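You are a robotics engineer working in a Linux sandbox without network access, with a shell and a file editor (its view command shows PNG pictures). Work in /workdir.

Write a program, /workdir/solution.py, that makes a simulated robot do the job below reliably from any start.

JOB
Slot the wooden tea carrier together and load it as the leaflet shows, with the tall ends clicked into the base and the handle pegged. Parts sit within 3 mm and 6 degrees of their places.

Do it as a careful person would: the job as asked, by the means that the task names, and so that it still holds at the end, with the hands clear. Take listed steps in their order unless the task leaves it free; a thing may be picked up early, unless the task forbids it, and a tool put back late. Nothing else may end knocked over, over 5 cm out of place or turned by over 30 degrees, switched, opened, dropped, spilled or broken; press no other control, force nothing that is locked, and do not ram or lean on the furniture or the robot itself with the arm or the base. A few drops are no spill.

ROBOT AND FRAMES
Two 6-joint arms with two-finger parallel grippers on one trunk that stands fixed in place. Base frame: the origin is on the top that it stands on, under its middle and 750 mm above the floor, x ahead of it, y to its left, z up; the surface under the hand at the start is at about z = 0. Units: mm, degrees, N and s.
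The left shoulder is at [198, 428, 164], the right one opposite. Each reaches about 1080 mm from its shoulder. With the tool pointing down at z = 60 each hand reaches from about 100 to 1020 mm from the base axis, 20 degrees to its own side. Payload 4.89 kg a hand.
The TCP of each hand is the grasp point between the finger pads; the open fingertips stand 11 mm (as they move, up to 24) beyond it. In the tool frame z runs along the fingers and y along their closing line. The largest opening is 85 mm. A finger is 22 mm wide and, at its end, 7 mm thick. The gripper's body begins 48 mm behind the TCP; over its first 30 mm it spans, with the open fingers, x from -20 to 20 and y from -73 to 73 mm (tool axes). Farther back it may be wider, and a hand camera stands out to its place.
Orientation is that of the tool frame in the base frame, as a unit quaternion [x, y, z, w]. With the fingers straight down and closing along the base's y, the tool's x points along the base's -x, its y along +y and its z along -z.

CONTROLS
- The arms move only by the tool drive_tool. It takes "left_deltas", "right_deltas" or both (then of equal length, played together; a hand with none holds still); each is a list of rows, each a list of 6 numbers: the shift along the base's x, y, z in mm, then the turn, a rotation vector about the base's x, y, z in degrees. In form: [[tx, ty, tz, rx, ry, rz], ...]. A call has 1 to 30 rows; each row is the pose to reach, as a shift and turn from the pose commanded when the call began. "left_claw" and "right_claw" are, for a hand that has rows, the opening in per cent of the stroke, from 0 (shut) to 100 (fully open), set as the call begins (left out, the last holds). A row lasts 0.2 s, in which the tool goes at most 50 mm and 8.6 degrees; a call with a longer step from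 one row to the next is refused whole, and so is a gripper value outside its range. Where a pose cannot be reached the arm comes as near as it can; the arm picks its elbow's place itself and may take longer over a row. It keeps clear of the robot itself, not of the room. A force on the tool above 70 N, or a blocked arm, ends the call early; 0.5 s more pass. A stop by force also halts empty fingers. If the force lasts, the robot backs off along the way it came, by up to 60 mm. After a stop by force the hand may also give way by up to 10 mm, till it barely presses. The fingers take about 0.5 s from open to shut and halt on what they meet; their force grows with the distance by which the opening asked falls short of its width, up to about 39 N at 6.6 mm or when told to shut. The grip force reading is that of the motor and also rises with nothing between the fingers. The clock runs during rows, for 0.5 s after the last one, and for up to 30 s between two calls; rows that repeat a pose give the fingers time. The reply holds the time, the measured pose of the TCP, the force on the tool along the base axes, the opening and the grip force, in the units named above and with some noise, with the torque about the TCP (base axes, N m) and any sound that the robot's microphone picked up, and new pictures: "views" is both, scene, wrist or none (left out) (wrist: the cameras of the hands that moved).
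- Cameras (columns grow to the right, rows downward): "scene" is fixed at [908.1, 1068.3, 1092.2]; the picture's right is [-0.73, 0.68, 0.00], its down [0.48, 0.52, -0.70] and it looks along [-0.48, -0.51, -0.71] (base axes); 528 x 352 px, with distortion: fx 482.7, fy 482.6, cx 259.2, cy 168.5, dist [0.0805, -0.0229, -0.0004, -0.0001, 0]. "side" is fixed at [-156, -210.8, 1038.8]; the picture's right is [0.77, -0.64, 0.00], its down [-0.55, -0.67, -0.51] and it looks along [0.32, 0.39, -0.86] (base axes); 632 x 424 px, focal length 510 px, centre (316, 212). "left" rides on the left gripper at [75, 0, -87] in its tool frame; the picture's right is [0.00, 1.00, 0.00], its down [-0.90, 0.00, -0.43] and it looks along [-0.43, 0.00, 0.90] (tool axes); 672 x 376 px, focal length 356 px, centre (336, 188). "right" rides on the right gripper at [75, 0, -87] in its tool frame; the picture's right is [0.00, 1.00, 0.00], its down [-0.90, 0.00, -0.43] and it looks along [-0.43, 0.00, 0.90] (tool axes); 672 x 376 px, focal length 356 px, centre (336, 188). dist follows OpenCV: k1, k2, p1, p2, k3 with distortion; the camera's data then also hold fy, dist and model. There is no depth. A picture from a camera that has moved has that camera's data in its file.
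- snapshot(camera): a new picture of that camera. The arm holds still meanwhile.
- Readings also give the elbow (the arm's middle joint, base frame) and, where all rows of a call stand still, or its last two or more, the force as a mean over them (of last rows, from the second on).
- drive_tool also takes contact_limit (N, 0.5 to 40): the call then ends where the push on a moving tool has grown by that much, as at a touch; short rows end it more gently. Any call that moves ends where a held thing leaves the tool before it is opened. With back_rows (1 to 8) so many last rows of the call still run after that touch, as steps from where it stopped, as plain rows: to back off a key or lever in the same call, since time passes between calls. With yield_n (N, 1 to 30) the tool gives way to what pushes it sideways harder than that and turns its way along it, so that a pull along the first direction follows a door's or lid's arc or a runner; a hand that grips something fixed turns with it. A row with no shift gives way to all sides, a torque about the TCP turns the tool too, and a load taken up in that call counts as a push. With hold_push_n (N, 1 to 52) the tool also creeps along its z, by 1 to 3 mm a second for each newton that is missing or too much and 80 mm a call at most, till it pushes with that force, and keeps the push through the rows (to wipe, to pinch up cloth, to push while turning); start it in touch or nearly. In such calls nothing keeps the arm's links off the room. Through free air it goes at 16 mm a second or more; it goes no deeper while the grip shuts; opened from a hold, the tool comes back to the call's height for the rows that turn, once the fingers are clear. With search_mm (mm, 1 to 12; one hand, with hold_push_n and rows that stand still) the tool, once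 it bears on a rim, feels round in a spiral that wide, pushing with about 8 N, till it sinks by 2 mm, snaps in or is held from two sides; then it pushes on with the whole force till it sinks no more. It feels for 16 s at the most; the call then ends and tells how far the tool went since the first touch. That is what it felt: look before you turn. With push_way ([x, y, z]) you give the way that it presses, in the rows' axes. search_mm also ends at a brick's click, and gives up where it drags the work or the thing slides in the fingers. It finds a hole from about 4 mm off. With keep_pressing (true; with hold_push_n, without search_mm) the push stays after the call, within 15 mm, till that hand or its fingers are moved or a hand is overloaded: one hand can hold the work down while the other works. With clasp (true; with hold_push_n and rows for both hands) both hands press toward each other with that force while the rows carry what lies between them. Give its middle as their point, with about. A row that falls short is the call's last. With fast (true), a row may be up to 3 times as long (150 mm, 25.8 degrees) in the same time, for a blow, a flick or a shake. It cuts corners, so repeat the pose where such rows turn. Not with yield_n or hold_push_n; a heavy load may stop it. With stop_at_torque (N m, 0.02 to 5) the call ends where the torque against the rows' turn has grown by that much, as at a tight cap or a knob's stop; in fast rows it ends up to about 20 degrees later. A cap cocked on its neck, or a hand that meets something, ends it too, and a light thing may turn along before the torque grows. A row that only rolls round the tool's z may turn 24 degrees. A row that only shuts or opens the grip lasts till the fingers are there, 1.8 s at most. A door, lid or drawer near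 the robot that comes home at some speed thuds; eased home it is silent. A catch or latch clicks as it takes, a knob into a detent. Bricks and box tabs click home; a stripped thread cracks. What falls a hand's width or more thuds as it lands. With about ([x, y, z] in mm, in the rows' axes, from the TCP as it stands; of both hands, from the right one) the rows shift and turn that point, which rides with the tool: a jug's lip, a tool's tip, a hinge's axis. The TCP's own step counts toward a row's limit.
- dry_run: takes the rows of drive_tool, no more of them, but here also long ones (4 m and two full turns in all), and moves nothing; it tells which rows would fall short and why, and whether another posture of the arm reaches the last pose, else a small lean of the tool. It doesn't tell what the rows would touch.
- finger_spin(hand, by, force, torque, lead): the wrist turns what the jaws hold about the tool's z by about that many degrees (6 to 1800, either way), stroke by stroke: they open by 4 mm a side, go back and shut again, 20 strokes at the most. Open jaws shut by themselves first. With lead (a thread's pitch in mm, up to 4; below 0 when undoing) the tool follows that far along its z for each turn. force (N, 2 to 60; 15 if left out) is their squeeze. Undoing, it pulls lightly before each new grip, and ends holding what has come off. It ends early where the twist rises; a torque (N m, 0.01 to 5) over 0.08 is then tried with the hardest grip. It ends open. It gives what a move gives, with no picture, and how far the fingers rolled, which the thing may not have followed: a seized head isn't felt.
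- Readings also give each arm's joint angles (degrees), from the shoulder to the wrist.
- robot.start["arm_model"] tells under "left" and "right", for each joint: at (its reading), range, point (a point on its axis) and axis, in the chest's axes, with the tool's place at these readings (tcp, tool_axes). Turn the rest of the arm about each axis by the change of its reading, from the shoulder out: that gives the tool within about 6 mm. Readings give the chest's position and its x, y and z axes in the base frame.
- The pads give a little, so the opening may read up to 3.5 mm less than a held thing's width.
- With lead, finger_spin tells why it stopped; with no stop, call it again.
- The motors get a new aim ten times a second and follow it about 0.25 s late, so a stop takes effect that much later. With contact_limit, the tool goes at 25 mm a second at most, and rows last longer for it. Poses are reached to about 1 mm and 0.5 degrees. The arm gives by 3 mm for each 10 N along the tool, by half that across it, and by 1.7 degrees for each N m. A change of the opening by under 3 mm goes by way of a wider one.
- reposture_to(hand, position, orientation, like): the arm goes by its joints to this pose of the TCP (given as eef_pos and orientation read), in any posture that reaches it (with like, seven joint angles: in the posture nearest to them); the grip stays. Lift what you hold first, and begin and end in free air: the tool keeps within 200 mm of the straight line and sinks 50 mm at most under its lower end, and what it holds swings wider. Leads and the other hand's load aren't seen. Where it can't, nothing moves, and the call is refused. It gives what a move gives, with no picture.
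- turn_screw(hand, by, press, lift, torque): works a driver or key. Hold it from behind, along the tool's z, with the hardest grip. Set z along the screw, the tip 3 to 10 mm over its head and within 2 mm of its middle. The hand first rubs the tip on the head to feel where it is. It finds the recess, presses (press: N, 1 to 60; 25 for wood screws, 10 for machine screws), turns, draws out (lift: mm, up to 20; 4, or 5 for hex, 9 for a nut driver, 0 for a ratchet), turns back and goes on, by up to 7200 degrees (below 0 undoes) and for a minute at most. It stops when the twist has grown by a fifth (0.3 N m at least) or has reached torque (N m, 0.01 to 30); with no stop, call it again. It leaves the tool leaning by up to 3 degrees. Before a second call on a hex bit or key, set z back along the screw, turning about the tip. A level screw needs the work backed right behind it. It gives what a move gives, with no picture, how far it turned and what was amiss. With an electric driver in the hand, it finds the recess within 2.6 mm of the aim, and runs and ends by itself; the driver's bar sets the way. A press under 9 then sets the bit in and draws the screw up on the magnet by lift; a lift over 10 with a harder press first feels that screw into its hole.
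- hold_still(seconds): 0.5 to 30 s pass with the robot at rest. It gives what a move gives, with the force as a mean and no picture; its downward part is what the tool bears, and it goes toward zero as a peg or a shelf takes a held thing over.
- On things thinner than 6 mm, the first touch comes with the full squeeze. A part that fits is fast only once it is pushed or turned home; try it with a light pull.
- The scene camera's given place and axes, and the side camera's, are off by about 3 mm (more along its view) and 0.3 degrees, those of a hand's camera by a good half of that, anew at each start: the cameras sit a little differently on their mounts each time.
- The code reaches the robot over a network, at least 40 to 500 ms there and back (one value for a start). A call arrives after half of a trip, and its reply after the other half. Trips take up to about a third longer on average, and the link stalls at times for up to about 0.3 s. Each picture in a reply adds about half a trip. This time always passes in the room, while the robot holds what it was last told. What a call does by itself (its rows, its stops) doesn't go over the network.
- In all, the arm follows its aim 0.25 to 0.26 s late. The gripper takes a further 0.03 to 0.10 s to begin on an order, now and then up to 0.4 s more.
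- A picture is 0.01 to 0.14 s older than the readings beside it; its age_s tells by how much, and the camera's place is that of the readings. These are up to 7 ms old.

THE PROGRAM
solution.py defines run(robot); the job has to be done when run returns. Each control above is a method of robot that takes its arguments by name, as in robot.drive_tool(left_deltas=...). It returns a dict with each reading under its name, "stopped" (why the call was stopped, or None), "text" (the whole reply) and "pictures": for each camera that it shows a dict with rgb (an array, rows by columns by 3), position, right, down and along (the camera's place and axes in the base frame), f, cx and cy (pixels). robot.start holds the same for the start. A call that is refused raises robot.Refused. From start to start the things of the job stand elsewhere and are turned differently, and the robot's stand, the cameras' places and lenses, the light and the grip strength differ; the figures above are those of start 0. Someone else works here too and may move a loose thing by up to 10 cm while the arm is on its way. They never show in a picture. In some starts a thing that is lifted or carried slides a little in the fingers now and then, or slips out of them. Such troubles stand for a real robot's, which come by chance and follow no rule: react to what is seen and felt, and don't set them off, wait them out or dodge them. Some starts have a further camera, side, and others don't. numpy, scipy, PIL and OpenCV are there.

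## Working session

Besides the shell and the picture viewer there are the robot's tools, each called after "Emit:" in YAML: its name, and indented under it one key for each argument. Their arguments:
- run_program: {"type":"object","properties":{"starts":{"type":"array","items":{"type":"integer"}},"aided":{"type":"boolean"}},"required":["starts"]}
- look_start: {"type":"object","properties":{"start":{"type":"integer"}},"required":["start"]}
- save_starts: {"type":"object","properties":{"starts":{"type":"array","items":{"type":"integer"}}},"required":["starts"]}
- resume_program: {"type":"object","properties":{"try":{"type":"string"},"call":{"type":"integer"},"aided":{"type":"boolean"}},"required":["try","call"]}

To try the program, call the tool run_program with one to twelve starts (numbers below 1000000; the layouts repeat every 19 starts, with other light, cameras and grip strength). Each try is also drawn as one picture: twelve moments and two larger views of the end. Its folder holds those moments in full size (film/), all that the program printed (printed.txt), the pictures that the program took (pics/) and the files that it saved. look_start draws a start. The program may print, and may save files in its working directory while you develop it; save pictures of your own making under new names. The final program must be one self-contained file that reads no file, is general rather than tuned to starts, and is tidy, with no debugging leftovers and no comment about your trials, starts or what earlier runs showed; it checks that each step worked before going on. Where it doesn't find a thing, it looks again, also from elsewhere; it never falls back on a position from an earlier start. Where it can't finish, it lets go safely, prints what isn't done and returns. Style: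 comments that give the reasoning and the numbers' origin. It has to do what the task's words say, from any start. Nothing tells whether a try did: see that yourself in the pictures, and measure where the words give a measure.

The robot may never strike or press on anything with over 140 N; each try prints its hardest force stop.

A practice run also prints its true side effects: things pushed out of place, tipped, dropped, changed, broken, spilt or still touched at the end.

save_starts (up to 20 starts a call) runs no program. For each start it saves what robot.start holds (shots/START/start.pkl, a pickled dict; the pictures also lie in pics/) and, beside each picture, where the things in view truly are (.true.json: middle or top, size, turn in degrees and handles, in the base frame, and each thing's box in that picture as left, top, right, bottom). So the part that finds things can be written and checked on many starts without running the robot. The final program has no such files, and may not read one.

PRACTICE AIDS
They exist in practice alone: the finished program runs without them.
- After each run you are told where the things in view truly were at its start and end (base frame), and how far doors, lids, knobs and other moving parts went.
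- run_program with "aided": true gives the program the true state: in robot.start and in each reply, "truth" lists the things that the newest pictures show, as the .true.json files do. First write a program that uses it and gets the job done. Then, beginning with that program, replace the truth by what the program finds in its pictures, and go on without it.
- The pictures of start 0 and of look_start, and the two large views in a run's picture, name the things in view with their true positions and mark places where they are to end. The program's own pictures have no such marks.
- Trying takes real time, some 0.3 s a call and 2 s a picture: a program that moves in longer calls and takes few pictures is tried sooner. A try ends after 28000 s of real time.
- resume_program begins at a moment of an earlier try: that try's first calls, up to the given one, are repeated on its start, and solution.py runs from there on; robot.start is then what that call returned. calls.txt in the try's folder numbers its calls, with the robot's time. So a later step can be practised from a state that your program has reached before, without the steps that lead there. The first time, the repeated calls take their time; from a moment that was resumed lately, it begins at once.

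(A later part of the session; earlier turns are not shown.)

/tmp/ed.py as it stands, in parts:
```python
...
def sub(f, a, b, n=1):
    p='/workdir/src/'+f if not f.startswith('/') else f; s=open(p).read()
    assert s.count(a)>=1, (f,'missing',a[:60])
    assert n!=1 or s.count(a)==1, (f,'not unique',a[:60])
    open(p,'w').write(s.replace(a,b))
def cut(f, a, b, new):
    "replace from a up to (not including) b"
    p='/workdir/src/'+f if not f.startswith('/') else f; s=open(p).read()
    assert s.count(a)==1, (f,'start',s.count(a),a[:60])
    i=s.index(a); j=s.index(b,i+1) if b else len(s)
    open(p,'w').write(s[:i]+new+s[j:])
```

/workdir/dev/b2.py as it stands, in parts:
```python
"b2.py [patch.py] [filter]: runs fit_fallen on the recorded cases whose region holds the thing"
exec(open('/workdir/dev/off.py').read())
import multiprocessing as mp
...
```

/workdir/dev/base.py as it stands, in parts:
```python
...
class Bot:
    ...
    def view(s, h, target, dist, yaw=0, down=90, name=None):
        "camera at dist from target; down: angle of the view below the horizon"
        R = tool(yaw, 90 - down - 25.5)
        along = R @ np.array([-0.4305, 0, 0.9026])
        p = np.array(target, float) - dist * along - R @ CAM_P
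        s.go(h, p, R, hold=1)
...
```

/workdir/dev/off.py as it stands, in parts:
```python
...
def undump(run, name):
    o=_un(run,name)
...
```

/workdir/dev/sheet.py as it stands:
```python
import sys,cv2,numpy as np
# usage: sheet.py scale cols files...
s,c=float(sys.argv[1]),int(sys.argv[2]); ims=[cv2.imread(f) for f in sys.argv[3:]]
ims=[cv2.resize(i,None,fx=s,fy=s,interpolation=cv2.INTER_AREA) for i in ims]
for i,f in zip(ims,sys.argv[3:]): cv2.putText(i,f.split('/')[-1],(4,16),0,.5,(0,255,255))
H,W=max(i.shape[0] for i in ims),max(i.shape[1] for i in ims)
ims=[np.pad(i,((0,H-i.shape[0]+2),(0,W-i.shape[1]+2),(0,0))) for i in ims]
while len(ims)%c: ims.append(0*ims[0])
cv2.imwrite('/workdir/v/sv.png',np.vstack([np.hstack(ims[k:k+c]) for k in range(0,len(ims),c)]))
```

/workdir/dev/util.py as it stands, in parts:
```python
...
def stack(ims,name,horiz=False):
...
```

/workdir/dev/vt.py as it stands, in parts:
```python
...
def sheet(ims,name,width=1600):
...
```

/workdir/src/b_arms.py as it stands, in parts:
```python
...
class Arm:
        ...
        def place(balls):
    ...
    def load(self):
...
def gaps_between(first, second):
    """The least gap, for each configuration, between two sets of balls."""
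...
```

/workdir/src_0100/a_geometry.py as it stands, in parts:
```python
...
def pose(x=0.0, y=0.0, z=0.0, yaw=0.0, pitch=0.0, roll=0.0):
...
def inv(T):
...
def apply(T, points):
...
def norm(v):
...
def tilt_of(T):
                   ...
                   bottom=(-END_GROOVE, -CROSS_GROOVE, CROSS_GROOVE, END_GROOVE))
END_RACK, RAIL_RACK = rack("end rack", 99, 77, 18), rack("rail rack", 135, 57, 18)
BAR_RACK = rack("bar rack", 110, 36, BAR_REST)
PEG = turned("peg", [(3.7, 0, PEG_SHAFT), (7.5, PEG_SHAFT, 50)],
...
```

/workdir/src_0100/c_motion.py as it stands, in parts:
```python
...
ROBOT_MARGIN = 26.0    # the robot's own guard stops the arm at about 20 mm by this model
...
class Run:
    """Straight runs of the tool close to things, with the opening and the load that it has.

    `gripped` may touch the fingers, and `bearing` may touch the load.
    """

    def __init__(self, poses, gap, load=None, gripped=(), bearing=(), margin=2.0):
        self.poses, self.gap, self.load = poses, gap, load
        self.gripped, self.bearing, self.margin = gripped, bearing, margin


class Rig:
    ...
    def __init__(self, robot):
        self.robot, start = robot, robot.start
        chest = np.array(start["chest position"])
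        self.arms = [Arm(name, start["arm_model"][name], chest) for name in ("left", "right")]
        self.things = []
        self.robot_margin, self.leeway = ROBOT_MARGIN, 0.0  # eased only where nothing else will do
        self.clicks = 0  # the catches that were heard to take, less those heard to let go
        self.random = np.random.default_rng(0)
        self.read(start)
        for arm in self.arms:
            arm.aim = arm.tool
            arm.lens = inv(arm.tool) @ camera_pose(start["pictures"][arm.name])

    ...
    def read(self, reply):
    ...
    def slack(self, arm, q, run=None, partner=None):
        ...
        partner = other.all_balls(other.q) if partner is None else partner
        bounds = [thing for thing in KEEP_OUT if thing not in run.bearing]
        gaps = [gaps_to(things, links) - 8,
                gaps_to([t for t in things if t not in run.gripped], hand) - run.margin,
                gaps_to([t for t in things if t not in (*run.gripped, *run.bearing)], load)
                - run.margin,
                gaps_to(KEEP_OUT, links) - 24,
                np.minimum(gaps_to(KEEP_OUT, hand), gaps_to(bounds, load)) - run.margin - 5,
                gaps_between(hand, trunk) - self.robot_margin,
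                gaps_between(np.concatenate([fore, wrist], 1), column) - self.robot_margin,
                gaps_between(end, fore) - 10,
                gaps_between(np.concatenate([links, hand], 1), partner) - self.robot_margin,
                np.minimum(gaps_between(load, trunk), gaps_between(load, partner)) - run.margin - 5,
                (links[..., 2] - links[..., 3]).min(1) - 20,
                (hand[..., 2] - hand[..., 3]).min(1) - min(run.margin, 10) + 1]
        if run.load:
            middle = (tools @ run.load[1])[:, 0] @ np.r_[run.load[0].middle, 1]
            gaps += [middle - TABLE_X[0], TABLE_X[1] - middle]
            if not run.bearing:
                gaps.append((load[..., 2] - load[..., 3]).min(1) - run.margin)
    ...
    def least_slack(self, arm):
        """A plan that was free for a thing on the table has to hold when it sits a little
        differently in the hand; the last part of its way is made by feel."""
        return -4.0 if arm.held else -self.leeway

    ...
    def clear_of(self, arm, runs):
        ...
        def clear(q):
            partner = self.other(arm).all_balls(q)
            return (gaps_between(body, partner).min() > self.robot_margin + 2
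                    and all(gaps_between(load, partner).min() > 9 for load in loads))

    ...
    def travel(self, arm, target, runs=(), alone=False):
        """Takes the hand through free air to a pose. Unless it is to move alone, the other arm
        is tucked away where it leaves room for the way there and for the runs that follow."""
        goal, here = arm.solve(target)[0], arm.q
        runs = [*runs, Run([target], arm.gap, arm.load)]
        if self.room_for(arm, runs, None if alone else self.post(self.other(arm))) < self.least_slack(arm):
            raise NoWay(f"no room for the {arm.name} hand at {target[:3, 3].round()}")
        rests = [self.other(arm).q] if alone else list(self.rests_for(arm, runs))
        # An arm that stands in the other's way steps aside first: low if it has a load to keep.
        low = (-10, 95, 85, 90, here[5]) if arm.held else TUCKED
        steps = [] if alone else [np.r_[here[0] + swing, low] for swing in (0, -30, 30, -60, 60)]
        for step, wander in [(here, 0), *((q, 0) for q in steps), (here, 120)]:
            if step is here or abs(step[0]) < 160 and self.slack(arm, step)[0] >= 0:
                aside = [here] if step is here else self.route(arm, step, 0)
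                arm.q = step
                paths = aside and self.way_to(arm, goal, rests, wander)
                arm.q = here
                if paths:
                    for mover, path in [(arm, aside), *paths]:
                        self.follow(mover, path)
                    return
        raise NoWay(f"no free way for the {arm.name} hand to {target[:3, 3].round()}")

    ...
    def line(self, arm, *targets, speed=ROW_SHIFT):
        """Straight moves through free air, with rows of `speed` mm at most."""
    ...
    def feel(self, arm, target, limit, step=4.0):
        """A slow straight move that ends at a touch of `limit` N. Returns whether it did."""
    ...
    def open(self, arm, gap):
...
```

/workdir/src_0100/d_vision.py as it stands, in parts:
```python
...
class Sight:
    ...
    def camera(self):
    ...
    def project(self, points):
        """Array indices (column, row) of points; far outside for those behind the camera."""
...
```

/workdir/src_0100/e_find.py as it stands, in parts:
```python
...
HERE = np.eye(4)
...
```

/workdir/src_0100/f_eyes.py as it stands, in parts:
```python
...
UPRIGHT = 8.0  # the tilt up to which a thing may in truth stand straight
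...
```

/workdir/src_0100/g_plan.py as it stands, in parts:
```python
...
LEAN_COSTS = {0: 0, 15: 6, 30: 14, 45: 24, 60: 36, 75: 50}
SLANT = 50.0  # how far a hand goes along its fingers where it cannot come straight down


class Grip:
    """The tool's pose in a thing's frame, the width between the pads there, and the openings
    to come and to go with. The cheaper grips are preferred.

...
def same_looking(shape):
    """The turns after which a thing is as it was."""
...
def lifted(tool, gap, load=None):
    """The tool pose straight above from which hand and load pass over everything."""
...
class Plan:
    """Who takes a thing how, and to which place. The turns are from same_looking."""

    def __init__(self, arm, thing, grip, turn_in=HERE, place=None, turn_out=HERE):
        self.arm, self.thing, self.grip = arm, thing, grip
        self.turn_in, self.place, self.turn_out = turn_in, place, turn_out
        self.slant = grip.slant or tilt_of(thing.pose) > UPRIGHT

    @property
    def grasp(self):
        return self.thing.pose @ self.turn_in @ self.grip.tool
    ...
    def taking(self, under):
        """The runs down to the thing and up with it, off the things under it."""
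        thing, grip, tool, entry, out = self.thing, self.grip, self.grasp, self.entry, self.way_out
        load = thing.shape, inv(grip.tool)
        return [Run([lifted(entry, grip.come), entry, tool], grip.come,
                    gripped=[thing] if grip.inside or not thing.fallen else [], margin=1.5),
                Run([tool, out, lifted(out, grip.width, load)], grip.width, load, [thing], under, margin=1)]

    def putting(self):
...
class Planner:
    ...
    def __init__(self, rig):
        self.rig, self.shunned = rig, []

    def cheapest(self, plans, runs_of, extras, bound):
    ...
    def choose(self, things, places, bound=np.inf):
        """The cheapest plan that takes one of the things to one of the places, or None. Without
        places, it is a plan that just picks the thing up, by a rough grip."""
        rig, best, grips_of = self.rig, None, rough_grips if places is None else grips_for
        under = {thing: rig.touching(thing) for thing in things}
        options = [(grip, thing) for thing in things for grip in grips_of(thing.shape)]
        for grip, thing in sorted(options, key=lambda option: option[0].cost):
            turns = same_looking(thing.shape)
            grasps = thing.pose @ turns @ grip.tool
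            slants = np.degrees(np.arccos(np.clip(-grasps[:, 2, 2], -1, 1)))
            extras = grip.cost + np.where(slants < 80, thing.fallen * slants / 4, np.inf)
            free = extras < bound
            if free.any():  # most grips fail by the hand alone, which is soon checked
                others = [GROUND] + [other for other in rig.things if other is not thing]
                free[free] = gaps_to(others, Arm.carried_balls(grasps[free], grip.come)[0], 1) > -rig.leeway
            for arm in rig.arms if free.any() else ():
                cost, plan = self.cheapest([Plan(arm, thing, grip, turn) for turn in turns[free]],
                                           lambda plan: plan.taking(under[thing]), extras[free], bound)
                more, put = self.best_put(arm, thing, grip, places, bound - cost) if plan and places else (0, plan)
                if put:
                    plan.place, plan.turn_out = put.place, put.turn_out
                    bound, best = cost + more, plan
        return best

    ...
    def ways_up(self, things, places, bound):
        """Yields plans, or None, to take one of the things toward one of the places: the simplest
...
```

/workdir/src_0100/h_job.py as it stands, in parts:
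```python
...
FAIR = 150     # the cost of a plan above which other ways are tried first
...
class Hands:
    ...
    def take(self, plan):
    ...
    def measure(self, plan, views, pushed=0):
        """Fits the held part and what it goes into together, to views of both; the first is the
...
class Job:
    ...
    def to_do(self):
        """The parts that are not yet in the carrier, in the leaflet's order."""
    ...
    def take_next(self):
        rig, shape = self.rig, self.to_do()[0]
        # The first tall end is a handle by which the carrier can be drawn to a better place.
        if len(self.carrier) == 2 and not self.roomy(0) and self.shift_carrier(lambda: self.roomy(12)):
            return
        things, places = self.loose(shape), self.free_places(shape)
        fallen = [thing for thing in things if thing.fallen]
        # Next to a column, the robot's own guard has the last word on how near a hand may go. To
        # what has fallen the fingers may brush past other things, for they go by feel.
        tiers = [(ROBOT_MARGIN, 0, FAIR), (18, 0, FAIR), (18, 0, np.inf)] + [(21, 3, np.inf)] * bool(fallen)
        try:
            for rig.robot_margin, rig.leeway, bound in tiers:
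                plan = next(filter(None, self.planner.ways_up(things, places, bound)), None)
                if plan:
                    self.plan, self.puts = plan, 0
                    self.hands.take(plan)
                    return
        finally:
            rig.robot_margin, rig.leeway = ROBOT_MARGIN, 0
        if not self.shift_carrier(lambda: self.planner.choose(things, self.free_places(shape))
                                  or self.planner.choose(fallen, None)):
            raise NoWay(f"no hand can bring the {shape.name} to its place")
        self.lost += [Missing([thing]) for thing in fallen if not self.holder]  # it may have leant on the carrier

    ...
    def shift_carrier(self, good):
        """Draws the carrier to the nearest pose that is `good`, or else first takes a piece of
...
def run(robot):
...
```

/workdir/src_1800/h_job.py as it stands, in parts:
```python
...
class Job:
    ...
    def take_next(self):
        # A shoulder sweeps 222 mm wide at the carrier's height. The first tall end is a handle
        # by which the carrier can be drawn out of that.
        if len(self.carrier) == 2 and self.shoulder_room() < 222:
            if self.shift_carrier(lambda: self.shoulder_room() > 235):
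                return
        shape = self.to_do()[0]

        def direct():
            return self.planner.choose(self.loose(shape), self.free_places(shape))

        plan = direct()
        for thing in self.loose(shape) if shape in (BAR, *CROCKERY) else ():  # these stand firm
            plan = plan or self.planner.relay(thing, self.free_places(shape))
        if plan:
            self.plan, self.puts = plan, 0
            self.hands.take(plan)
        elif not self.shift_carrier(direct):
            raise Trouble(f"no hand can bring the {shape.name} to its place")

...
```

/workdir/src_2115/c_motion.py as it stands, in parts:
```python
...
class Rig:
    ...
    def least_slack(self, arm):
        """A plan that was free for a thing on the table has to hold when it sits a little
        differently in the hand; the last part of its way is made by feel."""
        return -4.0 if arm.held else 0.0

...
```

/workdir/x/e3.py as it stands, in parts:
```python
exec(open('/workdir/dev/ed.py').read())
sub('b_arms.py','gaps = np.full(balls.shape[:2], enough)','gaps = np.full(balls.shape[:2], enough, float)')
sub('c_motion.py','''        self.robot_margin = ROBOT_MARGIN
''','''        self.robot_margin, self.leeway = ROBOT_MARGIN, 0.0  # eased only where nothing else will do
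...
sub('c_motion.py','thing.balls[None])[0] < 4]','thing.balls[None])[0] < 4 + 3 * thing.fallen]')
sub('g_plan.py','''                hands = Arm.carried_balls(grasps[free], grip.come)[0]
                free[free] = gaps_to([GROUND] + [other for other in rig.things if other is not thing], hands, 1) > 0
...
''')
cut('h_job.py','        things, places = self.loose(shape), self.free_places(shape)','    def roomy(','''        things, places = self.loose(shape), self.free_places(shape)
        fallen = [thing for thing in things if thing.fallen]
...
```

```bash
cd /workdir; cat > /tmp/e1.py <<'EOF'
exec(open('/workdir/dev/ed.py').read())
sub('c_motion.py', '''    `gripped` may touch the fingers, and `bearing` may touch the load.
    """

    def __init__(self, poses, gap, load=None, gripped=(), bearing=(), margin=2.0):
        self.poses, self.gap, self.load = poses, gap, load
        self.gripped, self.bearing, self.margin = gripped, bearing, margin
''', '''    `gripped` may touch the fingers, and `bearing` may touch the load. The margins are those to
    things and to the robot itself.
    """

    def __init__(self, poses, gap, load=None, gripped=(), bearing=(), margin=2.0, guard=ROBOT_MARGIN):
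        self.poses, self.gap, self.load = poses, gap, load
        self.gripped, self.bearing, self.margin, self.guard = gripped, bearing, margin, guard
''')
sub('c_motion.py', '''        self.robot_margin, self.leeway = ROBOT_MARGIN, 0.0  # eased only where nothing else will do
''', '')
sub('c_motion.py', "gaps_between(hand, trunk) - self.robot_margin", "gaps_between(hand, trunk) - run.guard")
sub('c_motion.py', "column) - self.robot_margin", "column) - run.guard")
sub('c_motion.py', "partner) - self.robot_margin", "partner) - run.guard")
sub('c_motion.py', "return -4.0 if arm.held else -self.leeway", "return -4.0 if arm.held else 0.0")
sub('c_motion.py', "> self.robot_margin + 2", "> runs[0].guard + 2")
sub('c_motion.py', "runs = [*runs, Run([target], arm.gap, arm.load)]", "runs = runs or [Run([target], arm.gap, arm.load)]")
sub('g_plan.py', '''        self.slant = grip.slant or tilt_of(thing.pose) > UPRIGHT
''', '''        self.slant = grip.slant or tilt_of(thing.pose) > UPRIGHT
        self.margins = margins
''')
sub('g_plan.py', "def __init__(self, arm, thing, grip, turn_in=HERE, place=None, turn_out=HERE):", "def __init__(self, arm, thing, grip, turn_in=HERE, place=None, turn_out=HERE, margins=ROOMY):")
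sub('g_plan.py', '''    """Who takes a thing how, and to which place. The turns are from same_looking."""
''', '''    """Who takes a thing how, and to which place. The turns are from same_looking, and the margins
    are for taking it."""
''')
sub('g_plan.py', '''        load = thing.shape, inv(grip.tool)
        return [Run([lifted(entry, grip.come), entry, tool], grip.come,
                    gripped=[thing] if grip.inside or not thing.fallen else [], margin=1.5),
                Run([tool, out, lifted(out, grip.width, load)], grip.width, load, [thing], under, margin=1)]
''', '''        load, (margin, guard) = (thing.shape, inv(grip.tool)), self.margins
        return [Run([lifted(entry, grip.come), entry, tool], grip.come, None,
                    [thing] if grip.inside or not thing.fallen else [], (), margin, guard),
                Run([tool, out, lifted(out, grip.width, load)], grip.width, load, [thing], under, margin - 0.5, guard)]
''')
sub('g_plan.py', '''SLANT = 50.0  # how far a hand goes along its fingers where it cannot come straight down
''', '''SLANT = 50.0  # how far a hand goes along its fingers where it cannot come straight down

# Margins to things and to the robot for picking up. Next to a column, the robot's own guard has the
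# last word. To what has fallen the fingers may brush past other things, for they go by feel.
ROOMY, NEAR_ROBOT, BRUSHING = (1.5, ROBOT_MARGIN), (1.5, 18.0), (-1.5, 18.0)
''')
sub('g_plan.py', "        self.rig, self.shunned = rig, []\n", "        self.rig, self.shunned, self.margins = rig, [], ROOMY\n")
sub('g_plan.py', '''grip.come)[0], 1) > -rig.leeway
''', '''grip.come)[0], 2) > self.margins[0] - 1
''')
sub('g_plan.py', "[Plan(arm, thing, grip, turn) for turn in turns[free]]", "[Plan(arm, thing, grip, turn, margins=self.margins) for turn in turns[free]]")
cut('h_job.py', "        # Next to a column, the robot's own guard has", "        if not self.shift_carrier(lambda: self.planner.choose(things", '''        tiers = [(ROOMY, FAIR), (NEAR_ROBOT, FAIR), (NEAR_ROBOT, np.inf)] + [(BRUSHING, np.inf)] * bool(fallen)
        for self.planner.margins, bound in tiers:
            plan = next(filter(None, self.planner.ways_up(things, places, bound)), None)
            if plan:
                self.plan, self.puts = plan, 0
                self.hands.take(plan)
                return
        self.planner.margins = ROOMY
''')
sub('h_job.py', "        rig, shape = self.rig, self.to_do()[0]\n        # The first tall", "        shape = self.to_do()[0]\n        # The first tall")
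EOF
python3 /tmp/e1.py; ./build.sh; cat dev/ed.py; grep -n "def take_next" -A24 src/h_job.py
```

```text
3061 solution.py
import sys
def sub(f, a, b, n=1):
    p='/workdir/src/'+f if not f.startswith('/') else f; s=open(p).read()
    assert s.count(a)>=1, (f,'missing',a[:60])
    assert n!=1 or s.count(a)==1, (f,'not unique',a[:60])
    open(p,'w').write(s.replace(a,b))
def cut(f, a, b, new):
    "replace from a up to (not including) b"
    p='/workdir/src/'+f if not f.startswith('/') else f; s=open(p).read()
    assert s.count(a)==1, (f,'start',s.count(a),a[:60])
    i=s.index(a); j=s.index(b,i+1) if b else len(s)
    open(p,'w').write(s[:i]+new+s[j:])
450:    def take_next(self):
451-        shape = self.to_do()[0]
452-        # The first tall end is a handle by which the carrier can be drawn to a better place.
453-        if len(self.carrier) == 2 and not self.roomy(0) and self.shift_carrier(lambda: self.roomy(12)):
454-            return
455-        things, places = self.loose(shape), self.free_places(shape)
456-        fallen = [thing for thing in things if thing.fallen]
457-        tiers = [(ROOMY, FAIR), (NEAR_ROBOT, FAIR), (NEAR_ROBOT, np.inf)] + [(BRUSHING, np.inf)] * bool(fallen)
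458-        for self.planner.margins, bound in tiers:
459-            plan = next(filter(None, self.planner.ways_up(things, places, bound)), None)
460-            if plan:
461-                self.plan, self.puts = plan, 0
462-                self.hands.take(plan)
463-                return
464-        self.planner.margins = ROOMY
465-        if not self.shift_carrier(lambda: self.planner.choose(things, self.free_places(shape))
466-                                  or self.planner.choose(fallen, None)):
467-            raise NoWay(f"no hand can bring the {shape.name} to its place")
468-        self.lost += [Missing([thing]) for thing in fallen if not self.holder]  # it may have leant on the carrier
469-
470-    def roomy(self, spare):
471-        """Whether the arms can work round the carrier where it stands. A shoulder sweeps 222 mm
472-        wide at its height, and the bar needs a free way to one of the tall ends."""
473-        rig, (bar,) = self.rig, self.loose(BAR)
474-        corners = [(a * x, b * y, 0) for x, y in ((114, 28), (149, 9)) for a in (-1, 1) for b in (-1, 1)]
```

```bash
cd /workdir; grep -n "DROP\|>> Tr\|>> AB\| fallen \|GRASP\|confirm\|HANDOVER\|grasped\|== step" runs/034_start81/log.txt | awk '/DROP creamer/{p=1} p' | cut -d: -f2- | cut -c1-210 | head -50; echo ------; grep -n "DROP\|>> Tr\|>> AB\| fallen \|GRASP\|confirm\|HANDOVER\|grasped\|== step" runs/034_start82/log.txt | awk '/DROP creamer/{p=1} p' | cut -d: -f2- | cut -c1-210 | head -40
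```

```text
DROP creamer [348.7 -27.9 202. ]
>> Trouble: the creamer slipped out of the right hand.
== step at #764 real 1895s cpu 307s
 fallen f770 creamer 3 score 0.51 cpu 9 [ 373.2 -236.8   52.9] tilt 88 TRUE [470.0, -40.0, 34.0] tilt 111 yaw -77.0 mine-true [ -96.8 -196.8   18.9]
 fallen f779 creamer 3 score 0.40 cpu 6 [ 375.9 -242.3   36.3] tilt 80 TRUE [470.0, -40.0, 34.0] tilt 111 yaw -77.0 mine-true [ -94.1 -202.3    2.3]
== step at #779 real 1944s cpu 324s
GRASP creamer [ 412.3 -239.7   30.1  -92.8   35.4   78.2] left grip [ -5.5   9.5  66.4 -60.  -60.  180. ] rough
 confirm creamer False [0. 0. 0.] 0.03
 confirm creamer False [0. 0. 0.] -0.06
>> Trouble: the creamer is not where it was.
== step at #784 real 1954s cpu 327s
 fallen f790 creamer 3 score 0.62 cpu 8 [ 360.6 -212.1   43.3] tilt 91 TRUE [470.0, -40.0, 34.0] tilt 111 yaw -77.0 mine-true [-109.4 -172.1    9.3]
 fallen f800 creamer 3 score 0.37 cpu 5 [ 360.2 -215.    37.6] tilt 87 TRUE [470.0, -40.0, 34.0] tilt 111 yaw -77.0 mine-true [-109.8 -175.     3.6]
 fallen f804 creamer 8 score 0.32 cpu 19 [ 359.4 -212.2   36.1] tilt 93 TRUE [470.0, -40.0, 34.0] tilt 111 yaw -77.0 mine-true [-110.6 -172.2    2.1]
 fallen f814 creamer 3 score 0.41 cpu 5 [ 360.3 -210.6   34.2] tilt 97 TRUE [470.0, -40.0, 34.0] tilt 111 yaw -77.0 mine-true [-109.7 -170.6    0.2]
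== step at #814 real 2067s cpu 366s
GRASP creamer [ 362.7 -247.2   39.  -143.9   76.3  123.2] left grip [-13.4   7.8  11.8 150.  -75.    0. ] rough
 confirm creamer True [ 3.  11.   0.4] 0.46
 confirm creamer False [0. 0. 0.] 0.29
>> Trouble: the fingers shut to 0 mm on the creamer, not to 53.
== step at #825 real 2080s cpu 367s
 fallen f831 creamer 3 score 0.42 cpu 7 [ 298.7 -216.3   55.6] tilt 92 TRUE [470.0, -40.0, 34.0] tilt 111 yaw -77.0 mine-true [-171.3 -176.3   21.6]
 fallen f840 creamer 3 score 0.37 cpu 5 [ 324.9 -279.1   49.1] tilt 121 TRUE [470.0, -40.0, 34.0] tilt 111 yaw -77.0 mine-true [-145.1 -239.1   15.1]
 fallen f844 creamer 8 score 0.33 cpu 18 [ 357.1 -212.8   26.9] tilt 94 TRUE [470.0, -40.0, 34.0] tilt 111 yaw -77.0 mine-true [-112.9 -172.8   -7.1]
 fallen f853 creamer 3 score 0.60 cpu 5 [ 369.6 -212.8   25.6] tilt 89 TRUE [470.0, -40.0, 34.0] tilt 111 yaw -77.0 mine-true [-100.4 -172.8   -8.4]
== step at #853 real 2195s cpu 404s
>> Trouble: no hand can bring the creamer to its place.
== step at #853 real 2266s cpu 436s
>> Trouble: no hand can bring the creamer to its place.
== step at #853 real 2326s cpu 466s
>> Trouble: no hand can bring the creamer to its place.
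== step at #853 real 2394s cpu 501s
>> Trouble: no hand can bring the creamer to its place.
    Counting.it.job = s; save_state(s); log(f'== step at #{s.rig.robot.n} real {time.time() - s.rig.robot.t0:.0f}s cpu {time.process_time():.0f}s'); return f(s)
>> ABANDON no hand can bring the creamer to its place
== step at #853 real 2465s cpu 534s
GRASP lid [110.5  82.1  -0.    0.   -0.    0. ] right grip [ -0.    0.   36.5 180.    0.  180. ] to sugar pot [ 0.   0.  51.5  0.   0.   0. ] drop 0
 confirm lid True [0.3 0.7 0. ] 0.79
 confirm lid True [-0.1  0.1 -0. ] 0.68
 grasped at [110.7  82.9  -0.   -0.    0.    0. ] hold off [ 0.3  0.   1.7  0.  -0.5  0. ]
== step at #866 real 2485s cpu 534s
 confirm base True [-0.   0.1 -0.2] 0.71
== step at #890 real 2514s cpu 536s
 confirm base True [-0.8  0.1  0.3] 0.7
== step at #899 real 2533s cpu 540s
GRASP handle bar [340.1 -11.6 116.1 -97.6   0.    0.1] left grip [ -0.    0.   21.9 180.    0.  180. ] to base [  0.   0. 115. 180.   0.   0.] drop 0
 confirm base True [ 0.3 -0.3  0. ] 0.77
 confirm base True [-0.2 -0.1 -0.1] 0.73
 grasped at [340.6 -11.6 116.1 -97.6   0.   -0. ] hold off [-0.   0.   0.3  0.   0.2  0. ]
------
DROP creamer [ 271.2 -136.   210.5]
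>> Trouble: the creamer slipped out of the left hand.
== step at #889 real 1996s cpu 194s
 fallen f895 creamer 3 score 0.45 cpu 9 [ 297.  -241.7   37.4] tilt 74 TRUE [-409.0, -393.0, -724.0] tilt 95 yaw 79.0 mine-true [706.  151.3 761.4]
 fallen f904 creamer 3 score 0.44 cpu 4 [ 300.3 -310.2   38.5] tilt 80 TRUE [-409.0, -393.0, -724.0] tilt 95 yaw 79.0 mine-true [709.3  82.8 762.5]
== step at #904 real 2049s cpu 208s
GRASP creamer [ 263.8 -310.9   32.1   86.7   23.7   79.1] left grip [ -4.8   8.3  21.5 -60.  -60.  180. ] rough
 confirm creamer False [0. 0. 0.] 0.0
 confirm creamer False [0. 0. 0.] 0.22
>> Trouble: the creamer is not where it was.
== step at #911 real 2059s cpu 211s
 fallen f917 creamer 3 score 0.40 cpu 7 [ 295.7 -335.3   55.5] tilt 92 TRUE [-409.0, -393.0, -724.0] tilt 95 yaw 79.0 mine-true [704.7  57.7 779.5]
 fallen f926 creamer 3 score 0.40 cpu 5 [ 300.8 -400.1   21.8] tilt 100 TRUE [-409.0, -393.0, -724.0] tilt 95 yaw 79.0 mine-true [709.8  -7.1 745.8]
== step at #926 real 2103s cpu 224s
GRASP creamer [ 264.4 -398.8   28.4  -85.   -34.3 -102.3] right grip [  3.9  -6.8  23.8 -60.   45.  180. ] rough
 confirm creamer True [ 7.2  6.5 -0.4] 0.44
 confirm creamer False [0. 0. 0.] 0.02
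>> Trouble: the fingers shut to 0 mm on the creamer, not to 53.
== step at #938 real 2116s cpu 224s
 fallen f944 creamer 3 score 0.50 cpu 6 [ 295.4 -319.1   40.3] tilt 74 TRUE [-409.0, -393.0, -724.0] tilt 95 yaw 79.0 mine-true [704.4  73.9 764.3]
 fallen f953 creamer 3 score 0.31 cpu 5 [ 299.8 -320.    35.2] tilt 79 TRUE [-409.0, -393.0, -724.0] tilt 95 yaw 79.0 mine-true [708.8  73.  759.2]
 fallen f960 creamer 8 score 0.33 cpu 17 [ 297.5 -403.6   25. ] tilt 109 TRUE [-409.0, -393.0, -724.0] tilt 95 yaw 79.0 mine-true [706.5 -10.6 749. ]
 fallen f969 creamer 3 score 0.39 cpu 5 [ 299.4 -388.3   38.6] tilt 78 TRUE [-409.0, -393.0, -724.0] tilt 95 yaw 79.0 mine-true [708.4   4.7 762.6]
== step at #969 real 2238s cpu 259s
GRASP creamer [ 263.1 -389.2   31.1   89.1   11.7   78.1] left grip [   0.     9.6   21.5  -90.   -60.  -180. ] rough
 confirm creamer False [0. 0. 0.] -0.06
 confirm creamer False [0. 0. 0.] 0.3
>> Trouble: the creamer is not where it was.
== step at #975 real 2245s cpu 260s
 fallen f982 creamer 3 score 0.45 cpu 7 [ 305.4 -414.1   30. ] tilt 90 TRUE [-409.0, -393.0, -724.0] tilt 95 yaw 79.0 mine-true [714.4 -21.1 754. ]
 fallen f991 creamer 3 score 0.38 cpu 4 [ 336.1 -378.6   42.4] tilt 75 TRUE [-409.0, -393.0, -724.0] tilt 95 yaw 79.0 mine-true [745.1  14.4 766.4]
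== step at #991 real 2295s cpu 273s
GRASP creamer [ 300.4 -379.7   32.7  -75.6   39.   -70.3] left grip [ -9.5  -5.5  66.4  30.  -60.  180. ] rough
 confirm creamer False [0. 0. 0.] 0.19
 confirm creamer False [0. 0. 0.] 0.1
>> Trouble: the creamer is not where it was.
== step at #998 real 2305s cpu 274s
 fallen f1004 creamer 3 score 0.40 cpu 7 [ 295.7 -299.6   26.7] tilt 89 TRUE [-409.0, -393.0, -724.0] tilt 95 yaw 79.0 mine-true [704.7  93.4 750.7]
 fallen f1013 creamer 3 score 0.42 cpu 5 [ 301.6 -381.8   35.8] tilt 81 TRUE [-409.0, -393.0, -724.0] tilt 95 yaw 79.0 mine-true [710.6  11.2 759.8]
== step at #1013 real 2352s cpu 287s
```

```bash
cd /workdir; R=runs/034_start81; python3 dev/sheet.py 0.55 2 $R/f770_0.jpg $R/f770_1.jpg $R/f779_0.jpg $R/f779_1.jpg $R/f853_0.jpg $R/f853_1.jpg
```

```text
(no output)
```

View /workdir/v/sv.png

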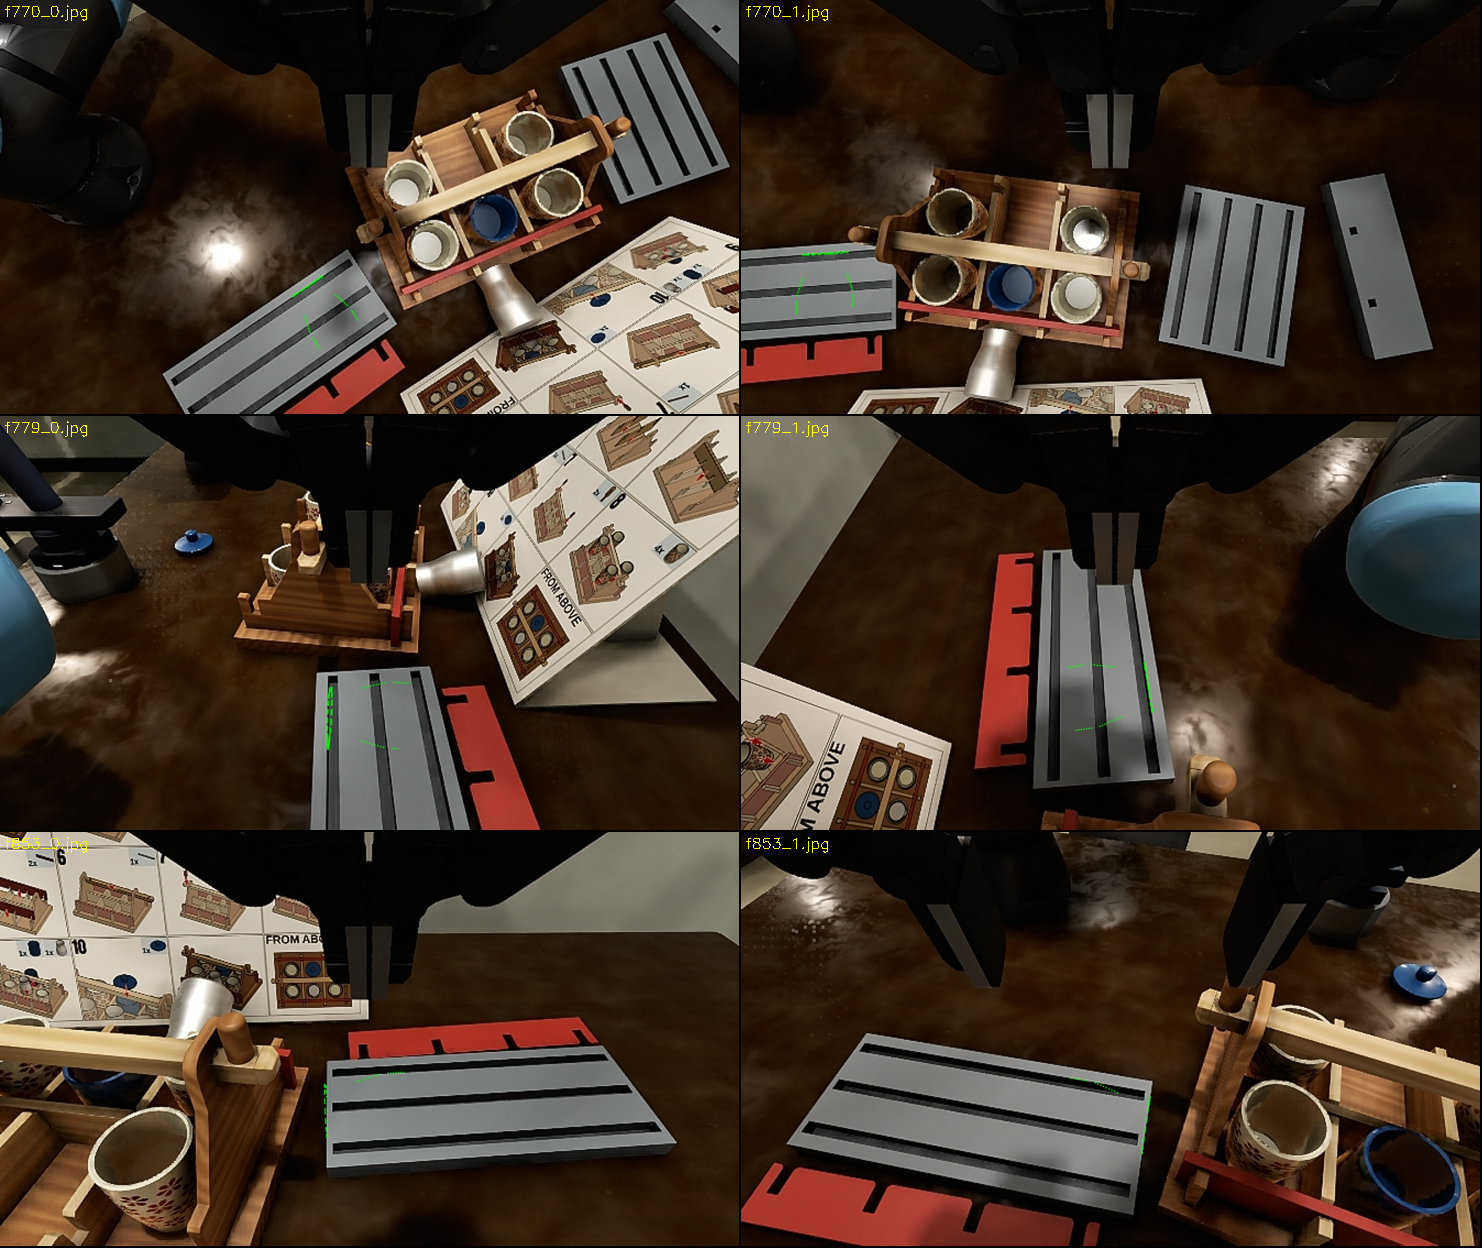

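```bash
cd /workdir; cat dev/b0.py | head -40; cat dev/b2.py; cat > /tmp/r.py <<'EOF'
exec(open('/workdir/dev/off.py').read())
thing,things,views,region=undump('034_start81','f770')
def rect(view,T,xs,ys,s=3):
    P=np.stack(np.meshgrid(np.arange(*xs,1/s),np.arange(*ys,1/s),[0]),-1)[:,:,0]
    im=cv2.remap(view.rgb[:,:,::-1],view.project(apply(T,P)).astype(np.float32),None,cv2.INTER_CUBIC)
    for x in range(int(np.ceil(xs[0]/20)*20),xs[1],20): cv2.line(im,(int((x-xs[0])*s),0),(int((x-xs[0])*s),8),(0,255,0)); cv2.putText(im,str(x),(int((x-xs[0])*s)-8,20),0,.35,(0,255,0))
    for y in range(int(np.ceil(ys[0]/10)*10),ys[1],10): cv2.line(im,(0,int((y-ys[0])*s)),(8,int((y-ys[0])*s)),(0,255,0)); cv2.putText(im,str(y),(10,int((y-ys[0])*s)+4),0,.35,(0,255,0))
    return im
g={t.name:t for t in things}
v2=undump('034_start81','f779')[2]
ims=[rect(v2[1],g['rail rack'].pose@pose(z=18),(-145,145),(-65,65),2.5),rect(views[1],g['end rack'].pose@pose(z=18),(-110,110),(-85,85),2.5),rect(views[1],g['bar rack'].pose@pose(z=24),(-125,125),(-45,45),2.5)]
ims.append(rect(views[1],pose(470,-40,34,-7),(-55,55),(-40,40),6))
sheet(ims,'a',1400)
EOF
python3 /tmp/r.py
```

```text
"collects the recorded searches with their truth: dev/cases.pkl = [(run, name, thing name, centre, tilt)]"
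import re,glob,pickle,numpy as np
cases=[]
TE={('032_start59',55,72):((415.5,150.4,85.2),0),('032_start59',125,134):((210,186.5,22),90),('033_start71',80,140):((321,455.3,83.8),0)}
for r in sorted(glob.glob('/workdir/runs/03[2-9]_*')+glob.glob('/workdir/runs/0[4-9]*')):
    run=r.split('/')[-1]; last={}
    try: L=open(r+'/log.txt').read().splitlines()
    except: continue
    for l in L:
        m=re.match(r' fallen (f\d+) ([a-z ]+) (\d+) score',l)
        if not m: continue
        t=re.search(r'TRUE \[([^\]]*)\] tilt ([-\d.]+)',l); n=int(m[1][1:])
        if t: c=[float(x) for x in t[1].split(',')],float(t[2])
        else: c=next((v for (a,b,d),v in TE.items() if a==run and b<=n<=d),None)
        if run=='032_start58' and m[2]=='peg': c=[306,-216,130],0
        if run=='032_start64' and 122<=n<=269: c=[219,187,39],0
        if c: last[m[1]]=(run,m[1],m[2],np.array(c[0]),c[1],int(m[3]))
    cases+=last.values()
pickle.dump(cases,open('/workdir/dev/cases.pkl','wb')); print(len(cases))
"b2.py [patch.py] [filter]: runs fit_fallen on the recorded cases whose region holds the thing"
exec(open('/workdir/dev/off.py').read())
import multiprocessing as mp
cv2.setNumThreads(1)
for a in sys.argv[1:]:
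    if a.endswith('.py'): exec(open(a).read())
FILT=[a for a in sys.argv[1:] if not a.endswith('.py')]
def one(c):
    run,name,kind,centre,tilt,nv=c
    thing,things,views,region=undump(run,name)
    inside=all(lo-5<x<hi+5 for x,(lo,hi) in zip(centre,region))
    if not inside and 'out' not in FILT: return None
    t0=time.process_time(); s=fit_fallen(views,thing,things,region,[],np.random.default_rng(1))
    e=thing.middle-centre; t=tilt_of(thing.pose); dt=min(abs(t-tilt),abs(180-t-tilt) if kind in('handle bar',) or 45<tilt<135 else 999)
    return run[1:3]+':'+run.split('start')[1]+name, kind.split()[-1][:4], inside, norm(e)<4.5 and dt<9, s, time.process_time()-t0, e, t, tilt
cases=[c for c in load('/workdir/dev/cases.pkl') if c[5]<=6 and not(c[0]=='032_start58' and c[2]=='peg') and not(c[0]=='032_start64' and 186<int(c[1][1:])<300)]
F=[f for f in FILT if f!='out']
if F: cases=[c for c in cases if any(re.search(f,c[0][1:3]+':'+c[0].split('start')[1]+c[1]+' '+c[2]) for f in F)]
with mp.Pool(2) as p: R=[r for r in p.map(one,cases,1) if r]
for r in R:
    if not r[3] or F: print(r[0],r[1],'OK' if r[3] else 'BAD' if r[2] else 'out',f'{r[4]:.2f}',r[6].round(),f'tilt {r[7]:.0f}/{r[8]:.0f}')
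print('ok',sum(r[3] for r in R if r[2]),'of',sum(r[2] for r in R),'cpu',round(np.mean([r[5] for r in R]),1),'scores of ok',np.percentile([r[4] for r in R if r[3]] or [0],[0,10,50]))
```

View /workdir/v/a.png

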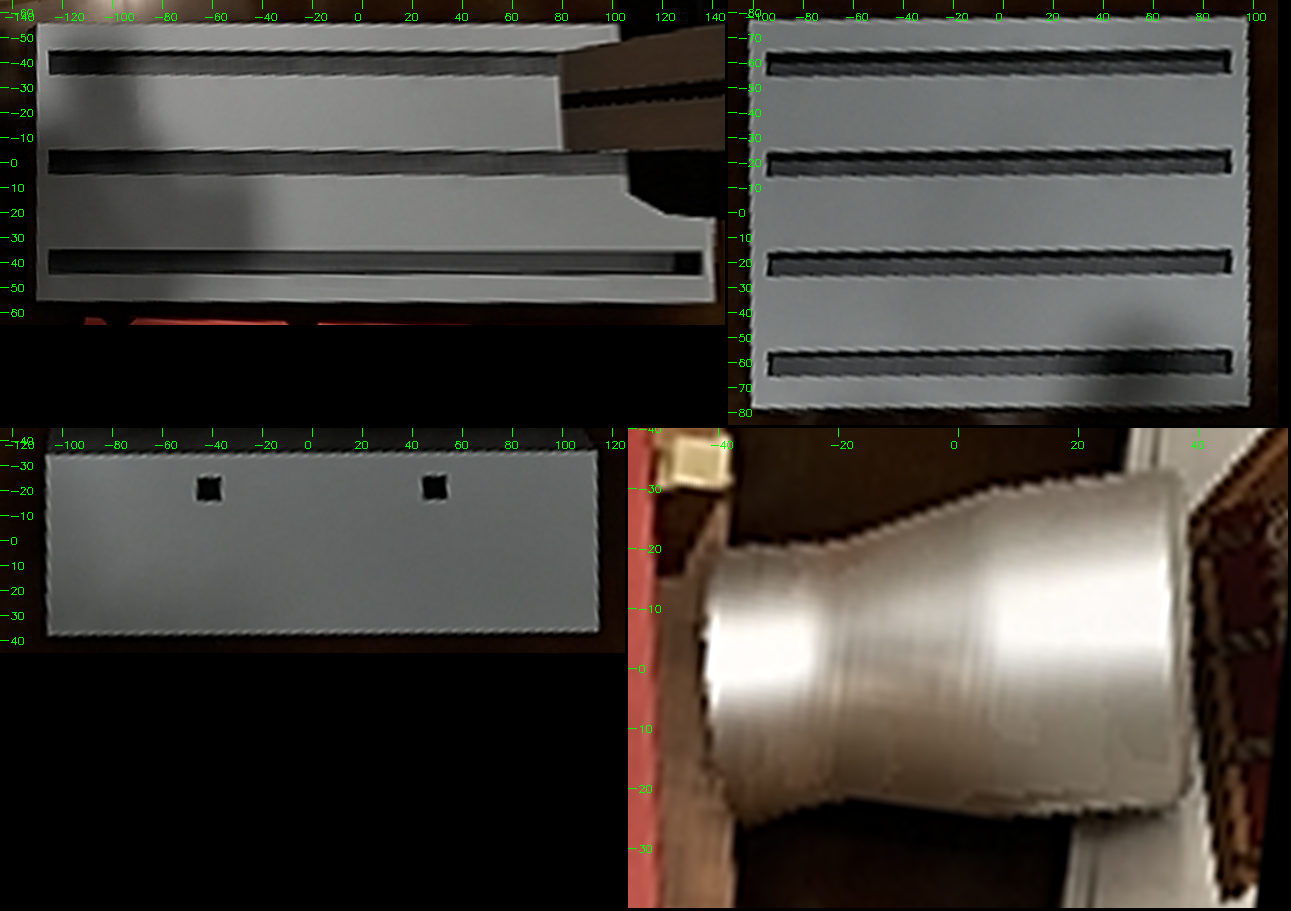

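```bash
cd /workdir; grep -h "measured m[0-9]* creamer" runs/034_start{77,78,79,80,83,87,88}/log.txt | cut -c1-150 | head -8; cat > /tmp/r.py <<'EOF'
exec(open('/workdir/dev/off.py').read())
ims=[]
for n in (77,78,79,80,83,87):
    run=f'034_start{n}'
    ms=re.findall(r'measured (m\d+) creamer',open(f'/workdir/runs/{run}/log.txt').read())
    hands,plan,views,k=undump(run,ms[-1]); hands.measure(plan,views)
    v=views[-1]; T=plan.thing.pose; eye=apply(inv(T),v.camera[:3,3]); a=np.arctan2(eye[1],eye[0]); d=norm(eye[:2])
    s=5; rs=np.arange(-36,36,1/s); zs=np.arange(82,-10,-1/s); Rr,Zz=np.meshgrid(rs,zs)
    # contour of a cylinder of radius r: at angle a +- acos(r/d)
    ang=a+np.sign(Rr)*np.arccos(np.abs(Rr)/d); P=np.dstack([np.abs(Rr)*np.cos(ang),np.abs(Rr)*np.sin(ang),Zz])
    im=cv2.remap(v.rgb[:,:,::-1],v.project(apply(T,P)).astype(np.float32),None,cv2.INTER_CUBIC); im=(255*(im/255.)**.7).astype(np.uint8)
    for sg in (-1,1):
        for r,z in ((26.5,2),(26.5,9),(26.5,16),(26.5,22),(26,29),(23.5,38),(21,48),(20,56),(21,65),(22.5,73)): cv2.circle(im,(int((sg*r+36)*s),int((82-z)*s)),1,(0,255,0),-1)
    cv2.putText(im,f'{np.degrees(np.arctan2(eye[2]-37,d)):.0f} az{np.degrees(a):.0f}',(5,15),0,.5,(0,255,255)); ims.append(im)
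sheet(ims,'a',1200)
EOF
python3 /tmp/r.py
```

```text
 measured m713 creamer 2 slip [ 1.9  0.4 -2.4  0.7 -1.   0. ] host [-0.3 -0.2 -0.1 -0. ] sup [35 41] goal [  5.1   1.2 135.5   0.    0.9   1. ] TRUE [
 measured m768 creamer 2 slip [ 2.4 -0.8 -3.5 -0.  -1.   0. ] host [ 0.1 -0.1  0.   0.1] sup [32 32] goal [  4.8  -1.3 137.5  -0.4   1.3   0.1] TRUE [
 measured m686 creamer 2 slip [-0.1 -1.4 -0.6 -0.6  0.3 -0. ] host [ 0.2 -0.2  0.5 -0. ] sup [41 47] goal [  5.3   1.2 134.7  -0.2  -0.1   0.4] TRUE [
 measured m1218 creamer 2 slip [ 0.4  0.8 -1.1  1.   0.5 -0.1] host [-0.  -0.5  0.1  0.1] sup [37 53] goal [  6.   -0.5 132.4   0.5   0.4  -1.1] TRUE 
 measured m884 creamer 2 slip [ 1.7  0.5 -2.5 -0.4 -0.3  0. ] host [-0.   0.1 -0.2  0. ] sup [36 52] goal [  6.9  -2.  138.3   0.3  -0.3  -0.6] TRUE [
 measured m849 creamer 2 slip [ 0.7 -0.1 -0.4 -0.3  0.5  0.1] host [-0.  -0.4 -0.5 -0. ] sup [38 32] goal [  5.2   0.8 134.9  -0.5  -0.6  -0.2] TRUE [
 measured m780 creamer 2 slip [ 0.9  1.1 -1.9  0.   0.   0. ] host [-0.1  0.3 -0.2 -0. ] sup [20 48] goal [  4.4  -2.4 137.9   0.1  -0.1   0. ] TRUE [
```

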